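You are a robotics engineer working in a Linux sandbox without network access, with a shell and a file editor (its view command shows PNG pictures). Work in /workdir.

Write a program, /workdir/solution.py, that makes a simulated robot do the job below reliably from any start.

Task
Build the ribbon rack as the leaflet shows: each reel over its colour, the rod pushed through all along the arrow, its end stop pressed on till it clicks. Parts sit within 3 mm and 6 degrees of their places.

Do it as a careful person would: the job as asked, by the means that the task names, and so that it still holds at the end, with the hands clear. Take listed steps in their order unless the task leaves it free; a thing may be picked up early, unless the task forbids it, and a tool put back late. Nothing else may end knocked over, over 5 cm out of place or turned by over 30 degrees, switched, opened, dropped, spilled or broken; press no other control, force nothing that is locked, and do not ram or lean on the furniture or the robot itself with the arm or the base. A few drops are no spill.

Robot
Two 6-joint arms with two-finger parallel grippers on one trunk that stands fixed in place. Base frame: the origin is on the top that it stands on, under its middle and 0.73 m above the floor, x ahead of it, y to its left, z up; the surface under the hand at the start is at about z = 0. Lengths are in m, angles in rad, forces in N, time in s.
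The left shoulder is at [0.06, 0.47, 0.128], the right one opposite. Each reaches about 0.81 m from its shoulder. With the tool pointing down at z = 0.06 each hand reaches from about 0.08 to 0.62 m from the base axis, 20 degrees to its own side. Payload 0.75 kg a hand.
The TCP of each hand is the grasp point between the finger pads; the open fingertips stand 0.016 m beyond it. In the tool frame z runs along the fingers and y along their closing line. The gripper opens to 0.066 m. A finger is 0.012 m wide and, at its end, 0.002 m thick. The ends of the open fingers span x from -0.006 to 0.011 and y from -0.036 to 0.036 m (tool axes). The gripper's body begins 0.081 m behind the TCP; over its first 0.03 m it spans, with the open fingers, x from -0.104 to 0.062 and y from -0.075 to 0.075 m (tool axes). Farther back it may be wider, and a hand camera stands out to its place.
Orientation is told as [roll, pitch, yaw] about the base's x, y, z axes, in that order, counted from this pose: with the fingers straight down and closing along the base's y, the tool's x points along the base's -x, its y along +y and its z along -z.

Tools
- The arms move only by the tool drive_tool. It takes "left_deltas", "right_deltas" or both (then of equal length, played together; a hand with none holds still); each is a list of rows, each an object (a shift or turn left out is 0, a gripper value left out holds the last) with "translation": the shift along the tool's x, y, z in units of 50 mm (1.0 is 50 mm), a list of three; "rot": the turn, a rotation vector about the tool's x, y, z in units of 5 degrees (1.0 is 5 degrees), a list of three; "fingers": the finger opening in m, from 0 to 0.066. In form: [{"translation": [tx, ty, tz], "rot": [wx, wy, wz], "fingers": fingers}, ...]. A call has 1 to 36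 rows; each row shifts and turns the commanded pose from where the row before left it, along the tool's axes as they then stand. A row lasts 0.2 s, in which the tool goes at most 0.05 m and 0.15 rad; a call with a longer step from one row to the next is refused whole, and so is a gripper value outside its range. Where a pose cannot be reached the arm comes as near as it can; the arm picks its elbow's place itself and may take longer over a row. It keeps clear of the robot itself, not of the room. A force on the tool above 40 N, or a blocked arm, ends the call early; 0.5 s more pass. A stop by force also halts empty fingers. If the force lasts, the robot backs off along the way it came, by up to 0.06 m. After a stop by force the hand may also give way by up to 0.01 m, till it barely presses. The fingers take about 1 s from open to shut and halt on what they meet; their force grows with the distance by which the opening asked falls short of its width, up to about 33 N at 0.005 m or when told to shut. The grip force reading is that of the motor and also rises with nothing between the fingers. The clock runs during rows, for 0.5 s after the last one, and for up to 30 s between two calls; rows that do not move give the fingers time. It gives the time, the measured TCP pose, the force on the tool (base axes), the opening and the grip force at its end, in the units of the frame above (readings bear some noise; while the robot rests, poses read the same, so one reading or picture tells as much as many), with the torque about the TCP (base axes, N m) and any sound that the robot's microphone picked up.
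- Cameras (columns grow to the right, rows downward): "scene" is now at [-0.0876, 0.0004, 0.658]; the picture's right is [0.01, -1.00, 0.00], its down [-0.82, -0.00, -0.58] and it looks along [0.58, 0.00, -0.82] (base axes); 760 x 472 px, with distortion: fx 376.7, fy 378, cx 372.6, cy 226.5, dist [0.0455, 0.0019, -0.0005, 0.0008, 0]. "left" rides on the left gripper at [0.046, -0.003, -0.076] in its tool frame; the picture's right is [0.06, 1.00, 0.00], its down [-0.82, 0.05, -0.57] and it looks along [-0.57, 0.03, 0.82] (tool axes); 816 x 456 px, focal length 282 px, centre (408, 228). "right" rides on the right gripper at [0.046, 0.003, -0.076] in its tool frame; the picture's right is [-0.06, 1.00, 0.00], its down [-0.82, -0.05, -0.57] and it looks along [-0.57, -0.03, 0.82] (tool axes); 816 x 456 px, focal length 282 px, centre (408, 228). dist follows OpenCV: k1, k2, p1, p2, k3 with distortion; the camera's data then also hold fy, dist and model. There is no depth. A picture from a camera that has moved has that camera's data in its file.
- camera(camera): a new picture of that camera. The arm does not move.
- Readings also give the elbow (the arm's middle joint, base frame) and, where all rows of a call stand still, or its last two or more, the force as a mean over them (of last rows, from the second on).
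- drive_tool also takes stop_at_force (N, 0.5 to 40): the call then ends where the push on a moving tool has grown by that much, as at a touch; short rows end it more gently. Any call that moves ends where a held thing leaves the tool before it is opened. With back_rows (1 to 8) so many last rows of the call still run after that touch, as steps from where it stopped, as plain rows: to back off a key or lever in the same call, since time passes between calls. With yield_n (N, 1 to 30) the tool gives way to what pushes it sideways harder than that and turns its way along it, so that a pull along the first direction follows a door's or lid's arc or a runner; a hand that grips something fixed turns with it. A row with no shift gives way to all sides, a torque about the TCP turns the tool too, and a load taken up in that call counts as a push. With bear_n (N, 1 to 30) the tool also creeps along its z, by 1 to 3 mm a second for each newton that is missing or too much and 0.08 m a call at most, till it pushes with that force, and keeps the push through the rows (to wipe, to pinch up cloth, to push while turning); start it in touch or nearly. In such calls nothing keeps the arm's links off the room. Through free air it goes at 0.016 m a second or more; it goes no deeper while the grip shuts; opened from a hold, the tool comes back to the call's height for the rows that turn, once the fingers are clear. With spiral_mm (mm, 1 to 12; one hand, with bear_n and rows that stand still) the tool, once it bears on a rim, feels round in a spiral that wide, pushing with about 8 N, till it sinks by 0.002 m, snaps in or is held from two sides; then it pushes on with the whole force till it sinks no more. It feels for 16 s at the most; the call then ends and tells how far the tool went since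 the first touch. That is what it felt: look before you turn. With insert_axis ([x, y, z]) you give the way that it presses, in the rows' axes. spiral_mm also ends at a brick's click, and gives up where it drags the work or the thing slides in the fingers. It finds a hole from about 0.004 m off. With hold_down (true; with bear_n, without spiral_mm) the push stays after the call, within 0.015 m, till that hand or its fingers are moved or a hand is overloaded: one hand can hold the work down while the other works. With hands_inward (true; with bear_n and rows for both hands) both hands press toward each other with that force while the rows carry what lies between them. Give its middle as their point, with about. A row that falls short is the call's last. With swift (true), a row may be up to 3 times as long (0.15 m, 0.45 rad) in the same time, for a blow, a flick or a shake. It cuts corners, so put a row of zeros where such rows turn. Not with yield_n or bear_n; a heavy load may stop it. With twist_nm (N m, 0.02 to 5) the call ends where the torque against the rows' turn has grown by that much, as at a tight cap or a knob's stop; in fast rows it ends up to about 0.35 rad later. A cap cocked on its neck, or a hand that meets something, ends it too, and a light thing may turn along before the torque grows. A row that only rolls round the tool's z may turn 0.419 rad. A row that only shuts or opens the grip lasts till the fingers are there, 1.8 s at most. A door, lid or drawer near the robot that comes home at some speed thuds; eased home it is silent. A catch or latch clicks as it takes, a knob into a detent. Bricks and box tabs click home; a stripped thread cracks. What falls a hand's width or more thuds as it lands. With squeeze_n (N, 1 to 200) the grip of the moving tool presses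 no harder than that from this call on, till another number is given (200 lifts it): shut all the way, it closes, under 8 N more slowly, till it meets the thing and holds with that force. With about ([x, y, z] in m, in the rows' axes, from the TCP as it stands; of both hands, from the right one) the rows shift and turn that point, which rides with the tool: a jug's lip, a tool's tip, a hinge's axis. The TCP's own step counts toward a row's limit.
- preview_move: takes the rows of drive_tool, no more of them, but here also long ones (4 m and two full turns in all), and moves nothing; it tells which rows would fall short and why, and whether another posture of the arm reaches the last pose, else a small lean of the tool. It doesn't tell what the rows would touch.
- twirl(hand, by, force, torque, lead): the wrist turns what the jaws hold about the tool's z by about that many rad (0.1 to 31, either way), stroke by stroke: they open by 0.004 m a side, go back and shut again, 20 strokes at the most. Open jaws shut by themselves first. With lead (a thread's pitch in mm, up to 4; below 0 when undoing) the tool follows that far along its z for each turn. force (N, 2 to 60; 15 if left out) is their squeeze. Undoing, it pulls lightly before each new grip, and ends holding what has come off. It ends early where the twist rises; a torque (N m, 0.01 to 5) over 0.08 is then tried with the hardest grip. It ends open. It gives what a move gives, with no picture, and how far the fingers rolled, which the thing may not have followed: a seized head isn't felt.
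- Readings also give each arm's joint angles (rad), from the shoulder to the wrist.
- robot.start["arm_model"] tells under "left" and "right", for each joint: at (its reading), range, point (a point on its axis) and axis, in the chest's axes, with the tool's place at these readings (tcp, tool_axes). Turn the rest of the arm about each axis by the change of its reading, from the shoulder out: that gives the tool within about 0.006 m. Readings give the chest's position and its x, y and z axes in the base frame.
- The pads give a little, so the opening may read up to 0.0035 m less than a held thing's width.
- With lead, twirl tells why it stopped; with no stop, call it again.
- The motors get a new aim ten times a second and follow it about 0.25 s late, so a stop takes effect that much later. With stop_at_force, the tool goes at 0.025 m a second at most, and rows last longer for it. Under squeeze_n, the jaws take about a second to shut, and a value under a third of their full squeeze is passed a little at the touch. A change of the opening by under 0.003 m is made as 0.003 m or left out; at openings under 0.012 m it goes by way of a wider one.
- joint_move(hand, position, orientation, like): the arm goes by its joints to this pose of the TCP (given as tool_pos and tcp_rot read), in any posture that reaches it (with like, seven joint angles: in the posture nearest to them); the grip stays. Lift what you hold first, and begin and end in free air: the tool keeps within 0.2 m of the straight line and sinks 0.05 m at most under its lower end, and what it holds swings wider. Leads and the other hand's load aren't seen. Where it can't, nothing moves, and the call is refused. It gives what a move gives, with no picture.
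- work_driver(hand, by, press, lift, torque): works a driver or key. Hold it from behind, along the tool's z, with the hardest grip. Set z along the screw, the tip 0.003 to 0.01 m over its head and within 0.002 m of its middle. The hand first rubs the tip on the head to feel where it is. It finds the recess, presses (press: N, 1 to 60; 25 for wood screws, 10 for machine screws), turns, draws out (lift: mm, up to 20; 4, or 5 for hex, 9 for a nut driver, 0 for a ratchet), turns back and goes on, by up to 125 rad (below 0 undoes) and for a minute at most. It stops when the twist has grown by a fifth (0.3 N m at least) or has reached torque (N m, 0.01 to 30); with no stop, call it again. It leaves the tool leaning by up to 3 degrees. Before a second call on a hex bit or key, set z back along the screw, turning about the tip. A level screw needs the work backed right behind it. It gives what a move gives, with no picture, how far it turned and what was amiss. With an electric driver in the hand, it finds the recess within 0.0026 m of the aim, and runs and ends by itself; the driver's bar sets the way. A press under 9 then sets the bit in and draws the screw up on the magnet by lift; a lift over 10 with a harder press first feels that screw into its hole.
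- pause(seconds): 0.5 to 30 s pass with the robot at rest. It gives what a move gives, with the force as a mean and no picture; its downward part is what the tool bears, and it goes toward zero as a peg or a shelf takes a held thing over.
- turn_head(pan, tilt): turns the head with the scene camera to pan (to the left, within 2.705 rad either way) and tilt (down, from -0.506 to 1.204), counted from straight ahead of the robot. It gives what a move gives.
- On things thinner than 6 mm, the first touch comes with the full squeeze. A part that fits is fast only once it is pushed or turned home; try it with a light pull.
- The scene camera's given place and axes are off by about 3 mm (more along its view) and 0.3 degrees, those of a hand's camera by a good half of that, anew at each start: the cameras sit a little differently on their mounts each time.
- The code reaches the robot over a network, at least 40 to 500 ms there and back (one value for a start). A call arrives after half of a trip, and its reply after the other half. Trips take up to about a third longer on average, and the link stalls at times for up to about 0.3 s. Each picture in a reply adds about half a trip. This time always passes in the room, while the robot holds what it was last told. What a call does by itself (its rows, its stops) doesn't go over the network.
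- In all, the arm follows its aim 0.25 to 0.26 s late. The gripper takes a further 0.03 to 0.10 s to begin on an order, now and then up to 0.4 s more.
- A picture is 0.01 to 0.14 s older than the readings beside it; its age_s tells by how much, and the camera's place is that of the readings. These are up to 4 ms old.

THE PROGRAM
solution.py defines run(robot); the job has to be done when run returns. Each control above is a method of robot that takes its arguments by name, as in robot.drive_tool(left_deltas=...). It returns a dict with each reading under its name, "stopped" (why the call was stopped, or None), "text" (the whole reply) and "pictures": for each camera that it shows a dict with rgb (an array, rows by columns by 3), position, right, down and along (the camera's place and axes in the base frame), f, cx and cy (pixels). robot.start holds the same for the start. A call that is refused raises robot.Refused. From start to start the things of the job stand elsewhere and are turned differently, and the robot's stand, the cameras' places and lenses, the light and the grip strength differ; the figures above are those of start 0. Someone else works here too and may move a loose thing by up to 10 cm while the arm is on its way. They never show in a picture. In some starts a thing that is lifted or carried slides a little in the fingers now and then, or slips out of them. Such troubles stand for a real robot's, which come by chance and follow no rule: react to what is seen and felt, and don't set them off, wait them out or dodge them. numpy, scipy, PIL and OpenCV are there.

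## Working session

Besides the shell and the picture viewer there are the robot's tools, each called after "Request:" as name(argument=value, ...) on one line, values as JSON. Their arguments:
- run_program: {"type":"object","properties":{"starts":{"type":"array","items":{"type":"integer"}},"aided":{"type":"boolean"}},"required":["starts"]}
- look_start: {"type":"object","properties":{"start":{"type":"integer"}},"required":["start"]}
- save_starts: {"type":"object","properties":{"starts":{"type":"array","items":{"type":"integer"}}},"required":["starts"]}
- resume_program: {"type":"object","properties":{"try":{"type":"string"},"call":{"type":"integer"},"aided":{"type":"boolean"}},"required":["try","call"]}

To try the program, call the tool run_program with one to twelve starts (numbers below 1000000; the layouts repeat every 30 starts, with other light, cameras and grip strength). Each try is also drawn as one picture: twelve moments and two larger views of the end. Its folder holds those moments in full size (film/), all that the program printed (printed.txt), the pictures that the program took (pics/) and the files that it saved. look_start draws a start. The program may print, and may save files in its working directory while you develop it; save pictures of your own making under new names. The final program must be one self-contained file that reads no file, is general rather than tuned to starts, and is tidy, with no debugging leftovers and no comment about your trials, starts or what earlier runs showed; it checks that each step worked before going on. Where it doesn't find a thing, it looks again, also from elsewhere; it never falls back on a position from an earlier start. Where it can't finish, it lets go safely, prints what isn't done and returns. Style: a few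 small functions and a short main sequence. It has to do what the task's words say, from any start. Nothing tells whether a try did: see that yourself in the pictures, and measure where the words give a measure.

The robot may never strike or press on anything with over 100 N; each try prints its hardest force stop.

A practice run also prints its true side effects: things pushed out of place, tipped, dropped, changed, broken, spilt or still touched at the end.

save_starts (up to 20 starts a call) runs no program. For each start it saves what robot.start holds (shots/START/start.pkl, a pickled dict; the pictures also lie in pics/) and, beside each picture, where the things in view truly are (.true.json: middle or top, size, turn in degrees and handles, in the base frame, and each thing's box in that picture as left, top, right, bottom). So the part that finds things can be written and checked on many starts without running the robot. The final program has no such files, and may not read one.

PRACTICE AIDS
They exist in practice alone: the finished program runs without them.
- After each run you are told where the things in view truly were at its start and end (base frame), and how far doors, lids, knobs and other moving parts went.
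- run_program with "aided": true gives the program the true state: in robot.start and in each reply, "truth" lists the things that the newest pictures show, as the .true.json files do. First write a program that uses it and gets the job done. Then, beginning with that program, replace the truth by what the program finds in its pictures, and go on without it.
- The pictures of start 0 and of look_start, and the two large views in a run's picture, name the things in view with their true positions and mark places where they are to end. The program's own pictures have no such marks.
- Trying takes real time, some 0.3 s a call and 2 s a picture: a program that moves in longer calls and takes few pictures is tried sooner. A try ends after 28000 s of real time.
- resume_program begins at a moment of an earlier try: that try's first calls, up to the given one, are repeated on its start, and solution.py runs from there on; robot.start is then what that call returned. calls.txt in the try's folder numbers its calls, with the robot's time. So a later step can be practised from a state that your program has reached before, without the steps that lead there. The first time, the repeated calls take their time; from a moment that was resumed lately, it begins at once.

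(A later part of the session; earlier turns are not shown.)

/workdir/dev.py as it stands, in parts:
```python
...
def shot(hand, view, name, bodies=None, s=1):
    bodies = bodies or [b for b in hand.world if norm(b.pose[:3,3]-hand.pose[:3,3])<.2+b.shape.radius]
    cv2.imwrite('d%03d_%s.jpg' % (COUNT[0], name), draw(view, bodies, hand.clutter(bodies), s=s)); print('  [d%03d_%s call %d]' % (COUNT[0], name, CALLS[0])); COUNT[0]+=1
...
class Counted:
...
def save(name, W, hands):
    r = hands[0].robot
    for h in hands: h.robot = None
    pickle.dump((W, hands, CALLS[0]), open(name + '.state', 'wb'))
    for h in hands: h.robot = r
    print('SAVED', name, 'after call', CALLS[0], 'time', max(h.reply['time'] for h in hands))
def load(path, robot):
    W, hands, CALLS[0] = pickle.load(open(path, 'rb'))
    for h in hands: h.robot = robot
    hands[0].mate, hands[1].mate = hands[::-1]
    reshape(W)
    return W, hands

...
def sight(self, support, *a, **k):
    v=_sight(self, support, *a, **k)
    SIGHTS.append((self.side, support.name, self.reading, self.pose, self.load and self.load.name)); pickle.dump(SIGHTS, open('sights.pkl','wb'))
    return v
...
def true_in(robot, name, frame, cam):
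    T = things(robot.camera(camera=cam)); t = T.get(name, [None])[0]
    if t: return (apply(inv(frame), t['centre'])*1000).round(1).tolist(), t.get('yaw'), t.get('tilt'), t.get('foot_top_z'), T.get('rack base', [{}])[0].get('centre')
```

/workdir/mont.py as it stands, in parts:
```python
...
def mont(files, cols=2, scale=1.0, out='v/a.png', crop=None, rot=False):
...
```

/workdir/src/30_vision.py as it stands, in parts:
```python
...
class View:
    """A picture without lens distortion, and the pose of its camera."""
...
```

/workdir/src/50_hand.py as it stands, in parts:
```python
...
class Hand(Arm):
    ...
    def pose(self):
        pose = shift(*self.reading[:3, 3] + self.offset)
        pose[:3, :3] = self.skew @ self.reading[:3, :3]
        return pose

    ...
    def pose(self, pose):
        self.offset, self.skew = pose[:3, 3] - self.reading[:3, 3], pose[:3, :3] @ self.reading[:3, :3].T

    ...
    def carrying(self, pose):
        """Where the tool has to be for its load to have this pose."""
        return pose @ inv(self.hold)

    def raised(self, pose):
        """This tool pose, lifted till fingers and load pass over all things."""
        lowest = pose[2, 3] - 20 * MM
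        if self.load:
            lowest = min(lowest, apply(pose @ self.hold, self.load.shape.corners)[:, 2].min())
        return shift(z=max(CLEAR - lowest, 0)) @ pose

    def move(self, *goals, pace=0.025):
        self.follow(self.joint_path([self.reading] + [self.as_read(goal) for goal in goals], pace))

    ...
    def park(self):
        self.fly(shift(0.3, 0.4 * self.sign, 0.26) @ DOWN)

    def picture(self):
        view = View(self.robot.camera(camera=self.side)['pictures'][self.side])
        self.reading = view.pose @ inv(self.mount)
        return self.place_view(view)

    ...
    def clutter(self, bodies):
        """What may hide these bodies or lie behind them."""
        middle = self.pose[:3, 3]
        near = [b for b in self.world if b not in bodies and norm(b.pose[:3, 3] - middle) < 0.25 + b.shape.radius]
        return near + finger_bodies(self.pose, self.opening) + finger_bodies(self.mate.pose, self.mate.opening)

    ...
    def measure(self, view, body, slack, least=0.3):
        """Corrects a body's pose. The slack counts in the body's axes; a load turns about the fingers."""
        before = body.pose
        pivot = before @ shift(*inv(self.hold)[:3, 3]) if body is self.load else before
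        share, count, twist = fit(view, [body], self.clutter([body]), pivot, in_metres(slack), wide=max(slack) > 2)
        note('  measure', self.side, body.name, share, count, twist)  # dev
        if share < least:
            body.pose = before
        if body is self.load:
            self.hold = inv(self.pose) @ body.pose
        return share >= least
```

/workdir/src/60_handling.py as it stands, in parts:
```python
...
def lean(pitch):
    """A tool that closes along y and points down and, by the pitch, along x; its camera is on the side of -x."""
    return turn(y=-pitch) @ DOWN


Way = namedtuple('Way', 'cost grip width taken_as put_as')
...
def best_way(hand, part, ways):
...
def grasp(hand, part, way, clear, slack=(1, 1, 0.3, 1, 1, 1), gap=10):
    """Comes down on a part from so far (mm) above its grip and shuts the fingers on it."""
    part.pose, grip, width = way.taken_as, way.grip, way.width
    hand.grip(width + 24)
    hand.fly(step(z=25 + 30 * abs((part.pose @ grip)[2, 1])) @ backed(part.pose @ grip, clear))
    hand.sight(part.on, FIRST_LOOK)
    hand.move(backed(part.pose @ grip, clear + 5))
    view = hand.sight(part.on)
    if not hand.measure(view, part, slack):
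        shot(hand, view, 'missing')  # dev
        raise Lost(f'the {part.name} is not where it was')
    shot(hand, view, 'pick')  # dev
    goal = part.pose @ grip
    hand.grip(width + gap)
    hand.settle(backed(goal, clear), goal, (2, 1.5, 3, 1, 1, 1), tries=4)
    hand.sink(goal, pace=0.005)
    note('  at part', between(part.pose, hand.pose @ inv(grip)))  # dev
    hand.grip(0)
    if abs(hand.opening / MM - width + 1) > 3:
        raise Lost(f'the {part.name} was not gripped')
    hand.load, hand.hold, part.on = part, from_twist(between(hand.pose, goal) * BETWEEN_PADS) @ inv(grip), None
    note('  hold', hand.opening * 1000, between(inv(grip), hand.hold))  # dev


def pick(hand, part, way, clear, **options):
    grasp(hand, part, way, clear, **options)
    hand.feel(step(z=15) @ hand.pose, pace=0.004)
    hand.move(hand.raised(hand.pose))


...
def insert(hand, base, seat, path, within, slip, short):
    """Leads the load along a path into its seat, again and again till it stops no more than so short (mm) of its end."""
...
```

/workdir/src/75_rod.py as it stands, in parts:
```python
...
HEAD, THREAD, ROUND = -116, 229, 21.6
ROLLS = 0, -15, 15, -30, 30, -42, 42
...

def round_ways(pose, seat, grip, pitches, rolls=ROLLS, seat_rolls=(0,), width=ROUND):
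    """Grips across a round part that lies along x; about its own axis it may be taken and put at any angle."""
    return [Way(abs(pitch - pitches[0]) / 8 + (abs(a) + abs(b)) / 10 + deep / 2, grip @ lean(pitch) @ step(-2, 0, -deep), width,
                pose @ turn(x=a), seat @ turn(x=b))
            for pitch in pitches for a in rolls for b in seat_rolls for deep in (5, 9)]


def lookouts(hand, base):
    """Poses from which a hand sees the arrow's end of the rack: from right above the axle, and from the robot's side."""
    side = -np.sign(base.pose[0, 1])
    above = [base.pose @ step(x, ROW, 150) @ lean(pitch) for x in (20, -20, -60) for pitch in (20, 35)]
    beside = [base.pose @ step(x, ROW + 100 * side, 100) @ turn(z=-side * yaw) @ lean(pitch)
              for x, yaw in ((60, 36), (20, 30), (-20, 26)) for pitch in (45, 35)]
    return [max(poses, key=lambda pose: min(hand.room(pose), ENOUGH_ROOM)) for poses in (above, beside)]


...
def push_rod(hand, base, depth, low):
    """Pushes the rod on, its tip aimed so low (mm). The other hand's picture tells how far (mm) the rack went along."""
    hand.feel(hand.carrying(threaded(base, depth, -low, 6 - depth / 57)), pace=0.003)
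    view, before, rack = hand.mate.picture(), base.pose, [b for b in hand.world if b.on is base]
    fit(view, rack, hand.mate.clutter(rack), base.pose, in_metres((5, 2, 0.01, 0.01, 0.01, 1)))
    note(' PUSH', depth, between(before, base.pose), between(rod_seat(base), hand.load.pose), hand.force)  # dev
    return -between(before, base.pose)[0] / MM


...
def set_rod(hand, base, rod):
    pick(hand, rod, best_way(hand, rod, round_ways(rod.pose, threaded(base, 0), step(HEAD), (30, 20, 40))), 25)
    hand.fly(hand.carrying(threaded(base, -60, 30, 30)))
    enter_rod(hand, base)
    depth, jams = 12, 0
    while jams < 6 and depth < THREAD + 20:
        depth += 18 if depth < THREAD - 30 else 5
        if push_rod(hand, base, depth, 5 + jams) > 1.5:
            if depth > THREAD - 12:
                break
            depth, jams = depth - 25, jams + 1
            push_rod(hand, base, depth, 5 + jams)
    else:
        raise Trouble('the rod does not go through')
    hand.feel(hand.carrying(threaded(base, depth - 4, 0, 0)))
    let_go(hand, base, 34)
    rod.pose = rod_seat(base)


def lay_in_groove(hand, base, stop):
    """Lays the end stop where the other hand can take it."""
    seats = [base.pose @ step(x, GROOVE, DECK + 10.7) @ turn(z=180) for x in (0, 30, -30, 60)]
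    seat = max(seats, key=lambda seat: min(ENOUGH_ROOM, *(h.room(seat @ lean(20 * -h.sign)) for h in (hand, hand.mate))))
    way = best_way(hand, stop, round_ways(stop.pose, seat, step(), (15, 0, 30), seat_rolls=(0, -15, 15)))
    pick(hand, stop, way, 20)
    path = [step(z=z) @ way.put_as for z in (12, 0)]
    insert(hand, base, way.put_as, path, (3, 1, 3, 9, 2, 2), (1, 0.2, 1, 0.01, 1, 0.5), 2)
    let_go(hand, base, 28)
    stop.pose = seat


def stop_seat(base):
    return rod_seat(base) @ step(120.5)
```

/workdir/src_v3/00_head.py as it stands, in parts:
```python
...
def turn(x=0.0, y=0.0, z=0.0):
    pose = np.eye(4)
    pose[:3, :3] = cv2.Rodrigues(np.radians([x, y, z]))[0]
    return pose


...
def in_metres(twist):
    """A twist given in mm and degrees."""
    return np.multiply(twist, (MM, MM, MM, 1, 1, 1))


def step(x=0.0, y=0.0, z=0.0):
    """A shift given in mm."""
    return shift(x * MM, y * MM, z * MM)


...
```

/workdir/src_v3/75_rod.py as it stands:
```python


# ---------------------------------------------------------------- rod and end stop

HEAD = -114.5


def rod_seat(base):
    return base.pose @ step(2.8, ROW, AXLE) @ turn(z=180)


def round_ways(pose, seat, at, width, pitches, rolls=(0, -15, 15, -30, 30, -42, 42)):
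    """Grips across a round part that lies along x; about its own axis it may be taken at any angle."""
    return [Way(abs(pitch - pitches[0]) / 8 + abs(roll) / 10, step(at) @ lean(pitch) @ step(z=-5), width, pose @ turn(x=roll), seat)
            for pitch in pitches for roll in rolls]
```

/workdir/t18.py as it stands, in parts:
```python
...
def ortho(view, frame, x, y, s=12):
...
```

Request:
resume_program(try="026_start19", call=455, aided=true)

```text
start 19: the program crashed; ended at 885 s after 82 calls; force stops 0; side effects: rr rod is still touched; picture: runs/032_start19/film.png
truly, at the start (base frame, m): rack base middle [0.394, -0.017, 0.021], turned -97.0 degrees; divider middle [0.131, 0.359, 0.037], turned -63.0 degrees; divider middle [0.151, 0.32, 0.037], turned -63.0 degrees; divider middle [0.171, 0.281, 0.037], turned -63.0 degrees; divider middle [0.191, 0.242, 0.037], turned -63.0 degrees; divider middle [0.211, 0.203, 0.037], turned -63.0 degrees; divider middle [0.232, 0.164, 0.037], turned -63.0 degrees; red ribbon reel middle [0.382, 0.307, 0.034], turned -9.0 degrees; yellow ribbon reel middle [0.409, 0.47, 0.034], turned -9.0 degrees; green ribbon reel middle [0.373, 0.253, 0.034], turned -9.0 degrees; blue ribbon reel middle [0.391, 0.361, 0.034], turned -9.0 degrees; purple ribbon reel middle [0.4, 0.416, 0.034], turned -9.0 degrees; reel rod middle [0.177, -0.313, 0.025], turned 16.0 degrees; guide bar middle [0.38, -0.305, 0.005], turned -62.0 degrees; brass inch scale middle [0.247, -0.038, 0.019], turned -69.0 degrees; black end stop middle [0.225, -0.298, 0.016], turned -164.0 degrees
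truly, at the end (base frame, m): rack base middle [0.393, -0.017, 0.021], turned -98.0 degrees; divider middle [0.419, 0.039, 0.041], turned 82.0 degrees; divider middle [0.413, -0.001, 0.041], turned -98.0 degrees; divider middle [0.407, -0.041, 0.042], turned -98.0 degrees; divider middle [0.402, -0.081, 0.043], turned -98.0 degrees; divider middle [0.396, -0.12, 0.043], turned -98.0 degrees; red ribbon reel middle [0.42, 0.057, 0.053], turned -85.0 degrees; yellow ribbon reel middle [0.415, 0.016, 0.054], turned 177.0 degrees; green ribbon reel middle [0.409, -0.023, 0.055], turned 176.0 degrees; blue ribbon reel middle [0.403, -0.062, 0.055], turned 172.0 degrees; purple ribbon reel middle [0.397, -0.102, 0.057], turned 173.0 degrees; reel rod middle [0.404, -0.056, 0.058], turned 170.0 degrees; guide bar middle [0.38, -0.305, 0.005], turned -62.0 degrees; brass inch scale middle [0.247, -0.038, 0.019], turned -69.0 degrees; black end stop middle [0.226, -0.297, 0.016], turned -164.0 degrees; grooved holder middle [0.247, -0.038, 0.006], turned -69.0 degrees
4 -0.1 0.2 2.4 -0.0] [-6.1 -2.8  1.1]
 PUSH 84 [0.0 -0.1 -0.0 -0.0 0.0 0.0] [-145.6 0.5 0.7 -0.2 2.3 -0.0] [-7.  -4.7  0.9]
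 PUSH 102 [0.0 -0.1 -0.0 -0.0 0.0 0.0] [-128.5 -0.3 0.6 -0.2 2.3 -0.1] [-7.5 -4.8  0.8]
 PUSH 120 [-0.1 0.1 -0.0 -0.0 0.0 -0.0] [-111.8 -0.7 0.8 -0.1 2.2 -0.0] [-6.8 -4.1 -0.1]
 PUSH 138 [-0.0 -0.1 -0.0 -0.0 -0.0 0.0] [-91.4 0.6 -0.2 0.1 2.0 -0.3] [-5.9 -5.3  1.1]
 PUSH 156 [-0.3 0.1 -0.0 -0.0 -0.0 0.0] [-75.0 0.4 -0.7 0.1 2.1 -0.3] [-5.8 -5.   0.8]
 PUSH 174 [0.5 0.1 -0.0 -0.0 0.0 -0.0] [-58.9 -1.0 -1.3 -0.0 2.1 -0.1] [-8.1 -7.3 -0.8]
 PUSH 192 [-2.3 -0.0 -0.0 -0.0 -0.0 -0.0] [-41.8 0.2 -1.4 0.2 2.1 -0.3] [-6.5 -6.5  0.8]
 PUSH 167 [6.8 -0.1 -0.0 -0.0 0.0 0.1] [-55.0 1.8 0.5 0.3 1.8 -0.6] [ 9.   5.8 -3.7]
 PUSH 185 [-7.1 0.0 -0.0 -0.0 -0.0 -0.0] [-52.4 0.5 -1.0 -0.0 2.0 -0.2] [-7.4 -6.5 -1.2]
 PUSH 160 [6.0 0.0 -0.0 -0.0 -0.0 0.1] [-63.0 2.1 0.8 0.4 2.1 -0.7] [ 9.8  6.5 -4.8]
 PUSH 178 [-3.0 0.1 -0.0 -0.0 0.0 -0.1] [-57.3 -0.2 -1.7 0.1 2.4 0.1] [-6.9 -7.1  0. ]
 PUSH 153 [3.0 -0.1 -0.0 -0.0 -0.0 -0.0] [-66.4 4.8 2.9 0.7 1.9 -0.7] [11.5 12.5 -4.8]
 PUSH 171 [-5.7 0.1 -0.0 -0.0 -0.0 -0.1] [-64.9 0.1 -2.0 -0.2 2.8 -0.1] [-7.5 -5.9 -0.2]
 PUSH 146 [6.4 -0.2 -0.0 -0.0 0.0 -0.2] [-68.9 5.3 2.1 0.5 2.2 -0.3] [11.5 11.1 -1.9]
 PUSH 164 [-2.8 -0.1 -0.0 0.0 0.0 0.0] [-66.9 0.7 -1.7 -0.2 2.8 0.1] [-7.  -5.  -0.9]
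 PUSH 139 [1.0 -0.1 -0.0 -0.0 0.0 -0.0] [-85.5 3.0 0.3 0.3 2.7 -0.2] [ 9.5  5.6 -4.6]
 PUSH 157 [-1.2 -0.0 -0.0 0.0 0.0 0.0] [-73.2 -0.5 -3.0 -0.1 3.1 0.0] [-7.4 -5.6 -0.5]
 PUSH 175 [-0.3 0.0 -0.0 -0.0 0.0 -0.0] [-57.4 -1.1 -3.6 -0.1 3.2 -0.1] [-6.8 -6.9 -0.4]
 PUSH 193 [0.4 -0.1 -0.0 -0.0 0.0 0.0] [-37.1 -0.1 -3.4 -0.1 3.1 -0.5] [-6.1 -6.1 -0.1]
 PUSH 211 [0.1 0.1 -0.0 -0.0 0.0 0.0] [-19.5 -0.0 -3.9 0.3 3.0 -0.4] [-7.8 -7.8 -1.2]
 PUSH 216 [-2.9 0.1 -0.0 -0.0 -0.0 -0.1] [-17.5 0.1 -4.5 0.4 3.0 -0.3] [-8.1 -7.9 -1.3]
 PUSH 191 [7.9 0.0 -0.0 -0.0 0.0 0.0] [-28.1 2.2 -2.2 0.1 2.7 -0.5] [ 9.3  6.8 -3.8]
Traceback (most recent call last):
  File "solution.py", line 7, in run
    set_rod(R, base, rod); print(true_in(robot, 'reel rod', rod_seat(base), 'scene'))
    ~~~~~~~^^^^^^^^^^^^^^
  File "/workdir/src/75_rod.py", line 83, in set_rod
    raise Trouble('the rod does not go through')
dev.Trouble: the rod does not go through
```

```bash
cd /workdir/runs/032_start19; head -36 printed.txt | cut -c1-160; python - <<'E'
import cv2, numpy as np, glob
fs=sorted(glob.glob('pics/*left.png')); print(len(fs))
import sys; sys.path.insert(0,'/workdir')
from mont import mont
mont([fs[i] for i in (13,14,15,16)],2,1.8,'../../v/a.png',(330,40,760,270),True)
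E
```

```text
 WAY right 6.50 8.75 0.00 21.60 [1.0, 13.0, 127.0, 13.0, 74.0, -107.0] [8.0, 11.0, 114.0, 23.0, 53.0, -88.0]
  sight right rod tray 0.66 336 [-12.0 1.5 -2.8 1.6 -2.2 -2.1]
  sight right rod tray 0.68 349 [-1.3 -0.1 0.1 0.6 0.2 0.1]
  measure right rod 0.70 174 [0.5 -0.1 -0.1 0.1 -0.9 -0.1]
  [d000_pick call 464]
   settle 0 [1.7 -1.5 3.2 -0.0 -0.1 0.0]
   settle 1 [2.2 -0.8 -0.7 -0.1 0.1 -0.1]
  at part [-0.8 -0.5 -0.6 0.1 0.3 0.2]
  hold 20.50 [0.8 0.0 0.9 0.0 -0.2 0.0]
  sight left base 0.75 616 [4.5 -1.6 1.5 -0.3 1.5 -2.6]
  measure left rod 0.81 65 [2.8 -2.5 -0.0 -0.0 -0.0 -0.5]
  [d001_rod call 475]
  sight left base 0.59 1022 [-3.4 -7.5 -5.7 2.6 -1.4 1.4]
  measure left rod 0.58 96 [-0.0 0.0 -2.7 -0.0 2.2 0.0]
  [d002_rod call 477]
  sight left base 0.74 610 [8.1 5.8 2.6 -1.7 2.0 -2.1]
  measure left rod 0.76 67 [2.4 0.6 -0.0 -0.0 -0.0 0.1]
  [d003_rod call 480]
  sight left base 0.58 1012 [-3.8 -7.3 -6.2 2.6 -1.8 1.5]
  measure left rod 0.61 96 [0.0 -0.0 -1.2 0.0 0.5 0.0]
  [d004_rod call 482]
   settle 0 [0.4 -0.8 -0.7 -0.1 -0.1 -0.1]
 PUSH 4 [0.1 0.1 -0.0 -0.0 0.0 0.0] [-225.4 1.5 2.7 0.1 1.4 0.1] [-5.6 -1.   0.4]
 PUSH 12 [-0.0 -0.0 -0.0 -0.0 0.0 -0.0] [-218.5 1.5 2.3 0.1 1.5 0.1] [-7.  -1.2  0.3]
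 PUSH 30 [-0.0 0.1 -0.0 -0.0 0.0 0.0] [-199.7 1.3 -0.1 0.2 2.3 0.1] [-6.6 -2.4  0.6]
 PUSH 48 [-0.1 -0.0 -0.0 -0.0 0.0 -0.0] [-181.9 0.9 0.3 0.2 2.3 0.1] [-6.5 -2.4  0.7]
 PUSH 66 [0.1 0.1 -0.0 -0.0 0.0 -0.0] [-163.2 1.4 -0.1 0.2 2.4 -0.0] [-6.1 -2.8  1.1]
 PUSH 84 [0.0 -0.1 -0.0 -0.0 0.0 0.0] [-145.6 0.5 0.7 -0.2 2.3 -0.0] [-7.  -4.7  0.9]
 PUSH 102 [0.0 -0.1 -0.0 -0.0 0.0 0.0] [-128.5 -0.3 0.6 -0.2 2.3 -0.1] [-7.5 -4.8  0.8]
 PUSH 120 [-0.1 0.1 -0.0 -0.0 0.0 -0.0] [-111.8 -0.7 0.8 -0.1 2.2 -0.0] [-6.8 -4.1 -0.1]
 PUSH 138 [-0.0 -0.1 -0.0 -0.0 -0.0 0.0] [-91.4 0.6 -0.2 0.1 2.0 -0.3] [-5.9 -5.3  1.1]
 PUSH 156 [-0.3 0.1 -0.0 -0.0 -0.0 0.0] [-75.0 0.4 -0.7 0.1 2.1 -0.3] [-5.8 -5.   0.8]
 PUSH 174 [0.5 0.1 -0.0 -0.0 0.0 -0.0] [-58.9 -1.0 -1.3 -0.0 2.1 -0.1] [-8.1 -7.3 -0.8]
 PUSH 192 [-2.3 -0.0 -0.0 -0.0 -0.0 -0.0] [-41.8 0.2 -1.4 0.2 2.1 -0.3] [-6.5 -6.5  0.8]
 PUSH 167 [6.8 -0.1 -0.0 -0.0 0.0 0.1] [-55.0 1.8 0.5 0.3 1.8 -0.6] [ 9.   5.8 -3.7]
 PUSH 185 [-7.1 0.0 -0.0 -0.0 -0.0 -0.0] [-52.4 0.5 -1.0 -0.0 2.0 -0.2] [-7.4 -6.5 -1.2]
31
```

View /workdir/v/a.png

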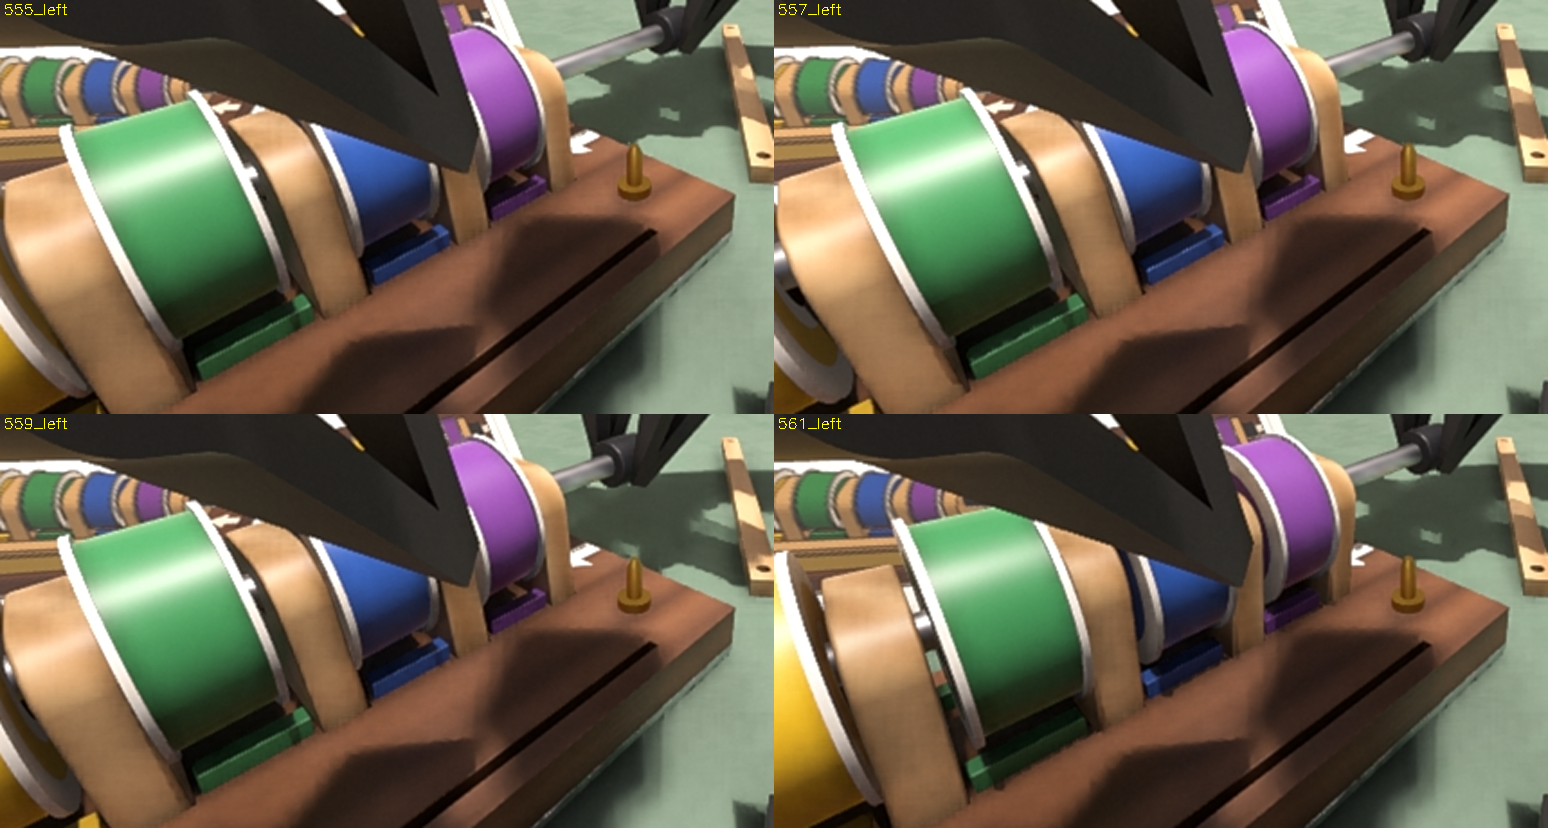

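```bash
cd /workdir; python - <<'E'
p='src/75_rod.py'; s=open(p).read()
s=s.replace('''    view, before, rack = hand.mate.picture(), base.pose, [b for b in hand.world if b.on is base]
    fit(view, rack, hand.mate.clutter(rack), base.pose, in_metres((5, 2, 0.01, 0.01, 0.01, 1)))
''','''    before = base.pose
    hand.mate.measure(hand.mate.picture(), base, (7, 2, 0.01, 0.01, 0.01, 1))
''')
open(p,'w').write(s)
p='src/50_hand.py'; s=open(p).read()
s=s.replace('''        """Corrects a body's pose. The slack counts in the body's axes; a load turns about the fingers."""''','''        """Corrects the pose of a body and of what rests on it. The slack counts in its axes; a load turns about the fingers."""''')
s=s.replace('''        if body is self.load:
            self.hold =''','''        for b in self.world:
            if b.on is body and b is not body:
                b.pose = body.pose @ inv(before) @ b.pose
        if body is self.load:
            self.hold =''')
open(p,'w').write(s)
E
```

```text
(no output)
```

Request:
resume_program(try="026_start19", call=455, aided=true)

```text
start 19: the program crashed; ended at 957 s after 136 calls; force stops 0; side effects: rr rod rest is still touched; rr stop is still touched; picture: runs/033_start19/film.png
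truly, at the start (base frame, m): rack base middle [0.394, -0.017, 0.021], turned -97.0 degrees; divider middle [0.131, 0.359, 0.037], turned -63.0 degrees; divider middle [0.151, 0.32, 0.037], turned -63.0 degrees; divider middle [0.171, 0.281, 0.037], turned -63.0 degrees; divider middle [0.191, 0.242, 0.037], turned -63.0 degrees; divider middle [0.211, 0.203, 0.037], turned -63.0 degrees; divider middle [0.232, 0.164, 0.037], turned -63.0 degrees; red ribbon reel middle [0.382, 0.307, 0.034], turned -9.0 degrees; yellow ribbon reel middle [0.409, 0.47, 0.034], turned -9.0 degrees; green ribbon reel middle [0.373, 0.253, 0.034], turned -9.0 degrees; blue ribbon reel middle [0.391, 0.361, 0.034], turned -9.0 degrees; purple ribbon reel middle [0.4, 0.416, 0.034], turned -9.0 degrees; reel rod middle [0.177, -0.313, 0.025], turned 16.0 degrees; guide bar middle [0.38, -0.305, 0.005], turned -62.0 degrees; brass inch scale middle [0.247, -0.038, 0.019], turned -69.0 degrees; black end stop middle [0.225, -0.298, 0.016], turned -164.0 degrees
truly, at the end (base frame, m): rack base middle [0.396, -0.014, 0.021], turned -97.0 degrees; divider middle [0.426, 0.083, 0.041], turned 83.0 degrees; divider middle [0.421, 0.044, 0.041], turned 83.0 degrees; divider middle [0.416, 0.004, 0.041], turned -97.0 degrees; divider middle [0.412, -0.036, 0.041], turned -97.0 degrees; divider middle [0.407, -0.075, 0.041], turned -97.0 degrees; divider middle [0.402, -0.115, 0.041], turned -97.0 degrees; red ribbon reel middle [0.424, 0.062, 0.053], turned 173.0 degrees; yellow ribbon reel middle [0.419, 0.023, 0.053], turned 173.0 degrees; green ribbon reel middle [0.414, -0.017, 0.053], turned 173.0 degrees; blue ribbon reel middle [0.409, -0.057, 0.053], turned 173.0 degrees; purple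 ribbon reel middle [0.405, -0.094, 0.053], turned 173.0 degrees; reel rod middle [0.414, -0.019, 0.056], turned 173.0 degrees; guide bar middle [0.38, -0.305, 0.005], turned -62.0 degrees; brass inch scale middle [0.258, -0.029, 0.019], turned -65.0 degrees; black end stop middle [0.352, -0.006, 0.061], turned 11.0 degrees
.1]
   settle 2 [0.2 -1.2 2.0 -0.2 -0.1 -0.2]
  sight right base 0.37 617 [-0.1 -0.1 0.2 -0.1 -0.2 -0.1]
  measure right stop 0.47 88 [0.1 -0.1 0.2 -0.0 0.8 -0.0]
  [d009_in call 562]
 INSERT stop 1 [3.7 -3.2 9.0 -0.4 -0.5 -0.4] [-1.  -3.9 14.7]
  sight right base 0.40 706 [0.0 -0.2 -0.3 0.2 -0.0 -0.1]
  measure right stop 0.25 88 [-0.0 -0.1 -0.1 0.0 -0.0 0.1]
  [d010_above call 565]
   settle 0 [-0.7 -0.0 0.3 0.1 0.1 -0.0]
  sight right base 0.42 578 [0.1 0.1 0.6 0.0 0.1 0.1]
  measure right stop 0.19 88 [0.2 -0.1 0.1 0.0 -0.0 0.1]
  [d011_in call 569]
 INSERT stop 2 [3.9 -1.5 7.9 -0.4 -1.7 0.2] [ 2.3  1.8 15.5]
  sight right base 0.40 660 [0.1 -0.0 -0.3 0.1 0.1 -0.0]
  measure right stop 0.20 87 [0.2 -0.1 0.1 0.0 -0.0 0.1]
  [d012_above call 572]
   settle 0 [-0.8 0.3 -1.1 0.1 -0.1 -0.1]
  sight right base 0.40 586 [0.1 -0.1 0.3 0.1 0.0 -0.0]
  measure right stop 0.20 88 [0.1 -0.1 0.1 0.0 -0.0 0.1]
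  [d013_in call 576]
 INSERT stop 3 [3.1 -1.5 8.5 -0.4 -1.2 0.0] [ 1.2 -0.4 16. ]
  sight right base 0.40 692 [-0.0 0.1 -0.2 -0.1 -0.1 0.0]
  measure right stop 0.20 88 [0.2 -0.0 0.1 0.0 0.0 0.0]
  [d014_above call 579]
   settle 0 [-0.2 0.7 -0.5 0.1 0.4 0.2]
  sight right base 0.41 590 [0.1 -0.1 0.2 -0.1 0.0 0.0]
  measure right stop 0.19 87 [0.1 -0.1 0.0 0.0 -0.0 0.1]
  [d015_in call 583]
 INSERT stop 4 [3.9 -1.5 8.4 -0.6 -1.3 -0.1] [ 0.6 -1.1 17.1]
  sight right base 0.40 706 [-0.1 0.2 -0.4 0.0 0.0 -0.0]
  measure right stop 0.20 88 [0.2 -0.1 0.1 -0.0 0.0 0.1]
  [d016_above call 586]
   settle 0 [1.4 0.6 1.7 -0.5 -0.2 -0.1]
  sight right base 0.42 586 [0.1 -0.1 0.3 -0.1 -0.0 -0.0]
  measure right stop 0.23 88 [0.2 -0.1 0.1 0.0 0.0 0.1]
  [d017_in call 590]
 INSERT stop 5 [3.9 -1.5 8.4 -0.1 -1.2 0.1] [-3.4 -4.4 16.5]
Traceback (most recent call last):
  File "solution.py", line 10, in run
    lay_in_groove(R, base, stop); R.park()
    ~~~~~~~~~~~~~^^^^^^^^^^^^^^^
  File "/workdir/src/75_rod.py", line 96, in lay_in_groove
    insert(hand, base, way.put_as, path, (3, 1, 3, 9, 2, 2), (1, 0.2, 1, 0.01, 1, 0.5), 2)
    ~~~~~~^^^^^^^^^^^^^^^^^^^^^^^^^^^^^^^^^^^^^^^^^^^^^^^^^^^^^^^^^^^^^^^^^^^^^^^^^^^^^^^^
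  File "/workdir/src/60_handling.py", line 114, in insert
    raise Trouble(f'the {part.name} does not go in')
dev.Trouble: the stop does not go in
```

```bash
cd /workdir/runs/033_start19; sed -n 30,72p printed.txt | cut -c1-160; python ../../mont.py d005_pick.jpg d006_above.jpg d007_in.jpg d011_in.jpg -c 2 -s 0.95 -o ../../v/a.png
```

```text
  measure left base 0.81 362 [-0.2 -0.1 -0.0 -0.0 0.0 -0.0]
 PUSH 48 [-0.2 -0.1 -0.0 -0.0 0.0 -0.0] [-181.3 -0.7 -0.5 -0.0 2.6 0.0] [-6.5 -3.4  0.4]
  measure left base 0.81 366 [-0.2 -0.2 -0.0 -0.0 0.0 0.0]
 PUSH 66 [-0.2 -0.2 -0.0 -0.0 0.0 0.0] [-163.4 -0.5 -0.2 -0.0 2.7 -0.1] [-6.4 -3.8  1.5]
  measure left base 0.82 364 [-0.2 -0.1 -0.0 -0.0 0.0 0.0]
 PUSH 84 [-0.2 -0.1 -0.0 -0.0 0.0 0.0] [-145.8 -0.9 1.2 -0.4 2.3 0.2] [-3.7 -2.5  1.8]
  measure left base 0.81 381 [0.4 0.1 -0.0 -0.0 0.0 0.0]
 PUSH 102 [0.4 0.1 -0.0 -0.0 0.0 0.0] [-128.4 -0.5 0.2 -0.2 2.2 -0.0] [-6.5 -4.4  0.7]
  measure left base 0.83 366 [-0.2 0.4 -0.0 -0.0 0.0 -0.1]
 PUSH 120 [-0.2 0.4 -0.0 -0.0 0.0 -0.1] [-110.8 -0.1 -0.2 -0.2 2.3 -0.0] [-6.3 -5.2  1.5]
  measure left base 0.83 369 [-0.0 0.0 -0.0 -0.0 0.0 0.0]
 PUSH 138 [-0.0 0.0 -0.0 -0.0 0.0 0.0] [-93.3 -0.6 -0.9 -0.1 2.3 -0.1] [-6.6 -3.6 -0.1]
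  measure left base 0.80 384 [0.1 -0.1 -0.0 0.0 0.0 -0.0]
 PUSH 156 [0.1 -0.1 -0.0 0.0 0.0 -0.0] [-75.2 -1.6 0.3 -0.0 2.1 -0.1] [-7.1 -5.5  0.3]
  measure left base 0.81 388 [0.2 0.0 -0.0 -0.0 0.0 -0.0]
 PUSH 174 [0.2 0.0 -0.0 -0.0 0.0 -0.0] [-56.9 -0.6 -1.4 0.2 2.2 -0.3] [-6.7 -5.9  0.9]
  measure left base 0.86 370 [0.1 -0.0 -0.0 0.0 0.0 -0.0]
 PUSH 192 [0.1 -0.0 -0.0 0.0 0.0 -0.0] [-40.4 -1.9 -1.7 -0.1 2.2 -0.1] [-7.5 -5.6 -0.1]
  measure left base 0.84 375 [0.0 0.1 -0.0 0.0 0.0 0.0]
 PUSH 210 [0.0 0.1 -0.0 0.0 0.0 0.0] [-23.2 -1.1 -2.7 -0.2 2.3 -0.2] [-6.4 -7.  -0.8]
  measure left base 0.83 385 [0.1 -0.0 -0.0 0.0 0.0 0.0]
 PUSH 215 [0.1 -0.0 -0.0 0.0 0.0 0.0] [-17.5 -1.4 -2.7 -0.2 2.3 -0.2] [-7.2 -7.4 -1.8]
  measure left base 0.85 383 [-0.1 -0.0 -0.0 0.0 0.0 0.0]
 PUSH 220 [-0.1 -0.0 -0.0 0.0 0.0 0.0] [-11.8 -1.5 -2.5 -0.2 2.3 -0.1] [-7.4 -7.4 -1.3]
  measure left base 0.84 379 [-0.1 -0.0 -0.0 -0.0 0.0 0.0]
 PUSH 225 [-0.1 -0.0 -0.0 -0.0 0.0 0.0] [-7.5 -1.7 -1.8 -0.2 2.2 -0.3] [-8.2 -8.3 -1.5]
  measure left base 0.84 382 [-0.0 0.1 -0.0 0.0 0.0 -0.0]
 PUSH 230 [-0.0 0.1 -0.0 0.0 0.0 -0.0] [-2.4 -2.0 -1.9 -0.3 2.2 -0.2] [-9.2 -8.  -1.5]
  measure left base 0.82 390 [0.3 -0.0 -0.0 0.0 0.0 -0.0]
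 PUSH 235 [0.3 -0.0 -0.0 0.0 0.0 -0.0] [0.2 -2.1 -2.0 0.1 2.0 -0.3] [-9.3 -9.1 -2.4]
  measure left base 0.84 378 [-0.2 0.1 -0.0 0.0 0.0 -0.0]
 PUSH 240 [-0.2 0.1 -0.0 0.0 0.0 -0.0] [1.1 -2.9 -3.3 0.1 2.5 -0.2] [-12.9 -14.9   3.6]
  measure left base 0.83 367 [-2.6 1.3 -0.0 0.0 0.0 0.5]
 PUSH 245 [-2.6 1.3 -0.0 0.0 0.0 0.5] [0.8 -4.8 -3.9 -0.0 2.7 -0.9] [-11.9 -15.9   2.5]
([2.0, -0.6, 0.1], 173.0, 90, [0.043, 0.069], [0.396, -0.014, 0.021])
SAVED rod after call 530 time 858.1
 WAY right 11.50 4.50 0.97 21.60 [34.0, 2.0, 134.0, 22.0, 41.0, -88.0] [55.0, 45.0, 66.0, 9.0, 56.0, -32.0]
  sight right rod tray 0.74 267 [1.3 0.4 -0.8 -2.8 2.8 0.2]
  sight right rod tray 0.78 290 [-0.2 -0.2 0.2 -0.1 -0.0 0.2]
  measure right stop 0.77 100 [0.1 -0.2 -0.1 -0.0 -0.4 -0.6]
  [d005_pick call 538]
   settle 0 [1.7 1.1 2.1 0.0 0.1 0.2]
  at part [0.2 -0.2 0.1 0.2 -0.1 0.1]
```

View /workdir/v/a.png

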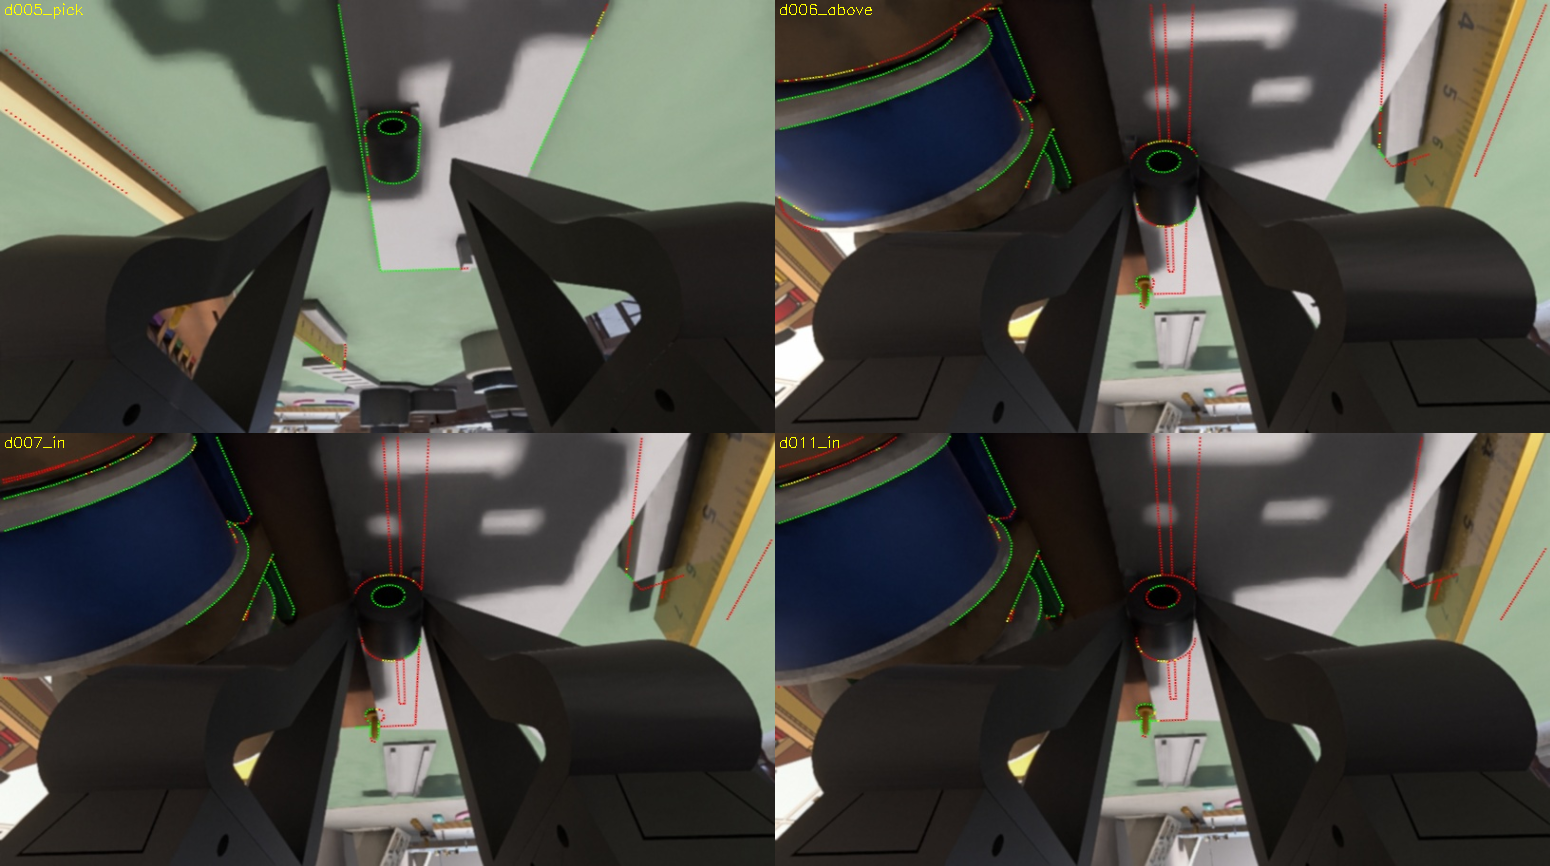

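```bash
cd /workdir; grep -n "hold" runs/033_start19/printed.txt; cat > t23.py <<'E'
from t18 import *
import json, glob as G
def views(run, side):
    out=[]
    for f in sorted(G.glob(f'runs/{run}/pics/*_{side}.png')):
        j=json.load(open(f[:-4]+'.json')); j['rgb']=cv2.imread(f)[...,::-1]; v=View(j); v.raw=np.float32(j['rgb']); v.file=f; out.append(v)
    return out
def placed(run, state, side):
    W,hands,_=pickle.load(open(state,'rb')); h=[x for x in hands if x.side==side][0]
    S=[s for s in pickle.load(open(f'runs/{run}/sights.pkl','rb')) if s[0]==side]; out=[]
    for v in views(run, side):
        r=v.pose@inv(h.mount)
        m=[s for s in S if norm(s[2][:3,3]-r[:3,3])<1e-6]
        if m: v.pose=m[0][3]@h.eye; v.support=m[0][1]; out.append(v)
    return W,out
if __name__=='__main__':
    W,V=placed('033_start19','runs/033_start19/rod.state','right')
    V=[v for v in V if v.support=='rod tray']; print([v.file for v in V])
    f=W['rod tray'].pose@step(0,-51,0)
    out=[ortho(v, f@step(-11)@turn(z=-90)@turn(x=90), (-20,20),(-5,35),12) for v in (V[1],V[3])]
    out.append(ortho(V[3], f@step(z=8), (-25,15),(-20,20),12))
    cv2.imwrite('v/a.png',np.hstack(out))
E
python t23.py
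```

```text
9:  hold 20.50 [1.2 0.0 1.3 0.0 -0.1 0.0]
73:  hold 23.00 [-0.4 0.0 0.5 0.0 0.3 0.0]
['runs/033_start19/pics/512_right.png', 'runs/033_start19/pics/514_right.png', 'runs/033_start19/pics/588_right.png', 'runs/033_start19/pics/590_right.png']
```

View /workdir/v/a.png

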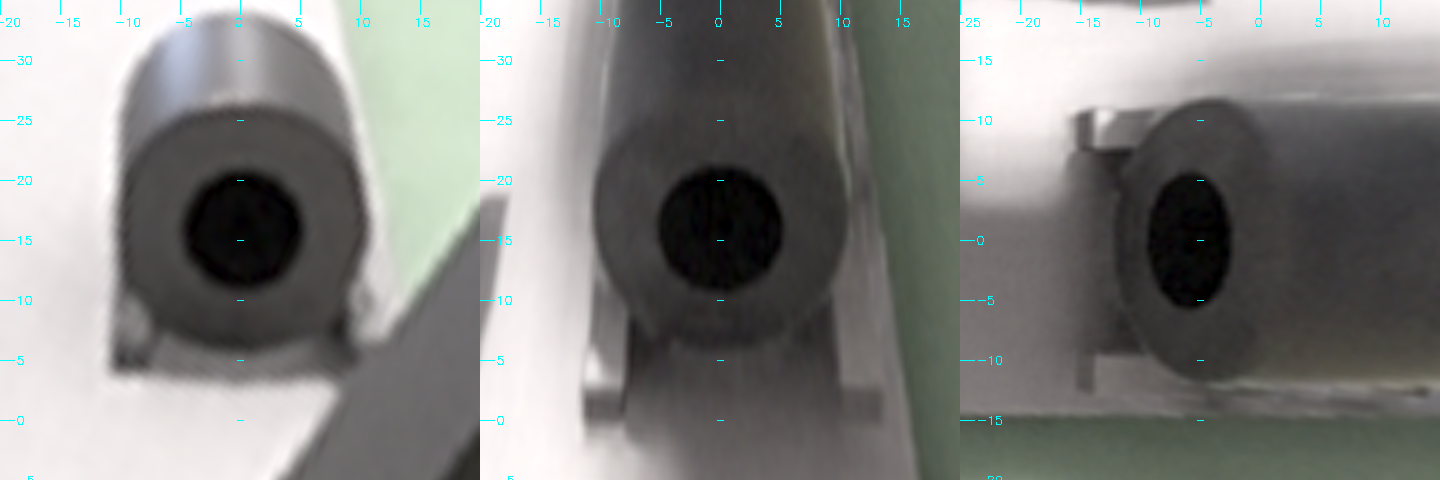

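```bash
cd /workdir; grep -h " hold" runs/026_start19/printed.txt runs/025_start*/printed.txt | awk '{print $2}' | sort -n | uniq -c | tr '\n' ' '; python - <<'E'
p='src/75_rod.py'; s=open(p).read()
a=s.index('def round_ways('); b=s.index('def lookouts(')
s=s[:a]+'''def tips_below(pitch, depth):
    """A leaning grip whose lowest fingertip corner reaches so far (mm) below the part's axis."""
    angle = np.radians(pitch)
    return lean(pitch) @ step(-2, 0, (depth - 6 * abs(np.sin(angle))) / np.cos(angle) - 15.7)


def round_ways(pose, seat, grip, pitches, depths, rolls=ROLLS, seat_rolls=(0,), width=ROUND):
    """Grips across a round part that lies along x; about its own axis it may be taken and put at any angle."""
    return [Way(abs(pitch - pitches[0]) / 8 + (abs(a) + abs(b)) / 10 + (depths[0] - depth) / 2, grip @ tips_below(pitch, depth),
                width, pose @ turn(x=a), seat @ turn(x=b))
            for pitch in pitches for depth in depths for a in rolls for b in seat_rolls]


'''+s[b:]
s=s.replace("step(HEAD), (30, 20, 40))), 25)","step(HEAD), (30, 20, 40), (12, 8))), 25)")
s=s.replace("step(), (15, 0, 30), seat_rolls=(0, -15, 15)))","step(), (10, 0, 20, -10, 30), (5.5,), (0,), (0, -15, 15)))")
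s+='''

def press_stop(hand, base, rod, stop):
    mate = hand.mate
    hand.fly(hand.carrying(stop_seat(base) @ step(45, 0, 30)))
    hand.measure(hand.sight(base, FIRST_LOOK), stop, (1, 0.2, 1, 0.01, 1, 0.5))
    hand.move(hand.carrying(stop_seat(base) @ step(32, 0, 12)), pace=0.008)
    view = hand.sight(base)
    hand.measure(view, stop, (1, 0.2, 1, 0.01, 1, 0.5))
    shot(hand, view, 'before')  # dev
'''
open(p,'w').write(s)
p='src/60_handling.py'; s=open(p).read()
s=s.replace("    if abs(hand.opening / MM - width + 1) > 3:","    if not -4 < hand.opening / MM - width < 0.8:")
open(p,'w').write(s)
E
cat > solution.py <<'E'
import sys; sys.path.insert(0,'/workdir')
from dev import *
def run(robot):
    robot = Counted(robot); t0 = time.time()
    W, hands = load('/workdir/runs/033_start19/rod.state', robot); base = W['base']; L, R = hands; rod = W['rod']; stop = W['stop']
    for k in RIBBONS: W[k].pose = step(z=2) @ W[k].pose
    lay_in_groove(R, base, stop); R.park()
    print(true_in(robot, 'black end stop', base.pose, 'scene'))
    save('groove', W, hands)
    way = best_way(L, stop, round_ways(stop.pose, stop_seat(base), turn(z=180), (30, 20, 40), (8,), (0, 15, -15)))
    pick(L, stop, way, 20, slack=(3, 3, 0.3, 0.01, 0.5, 3))
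    L.move(L.raised(L.carrying(stop_seat(base) @ step(45))))
    way = best_way(R, rod, round_ways(rod.pose, rod.pose, step(HEAD - 1), (30, 20, 40), (10,), (0,)))
    grasp(R, rod, way, 25, slack=(2, 0.3, 0.3, 0.01, 0.1, 0.1))
    R.load = None; rod.on = base
    press_stop(L, base, rod, stop)
    save('before', W, hands)
    print(time.time()-t0)
E
```

```text
      6 10.80       4 23.00       3 23.40       2 44.60 
```

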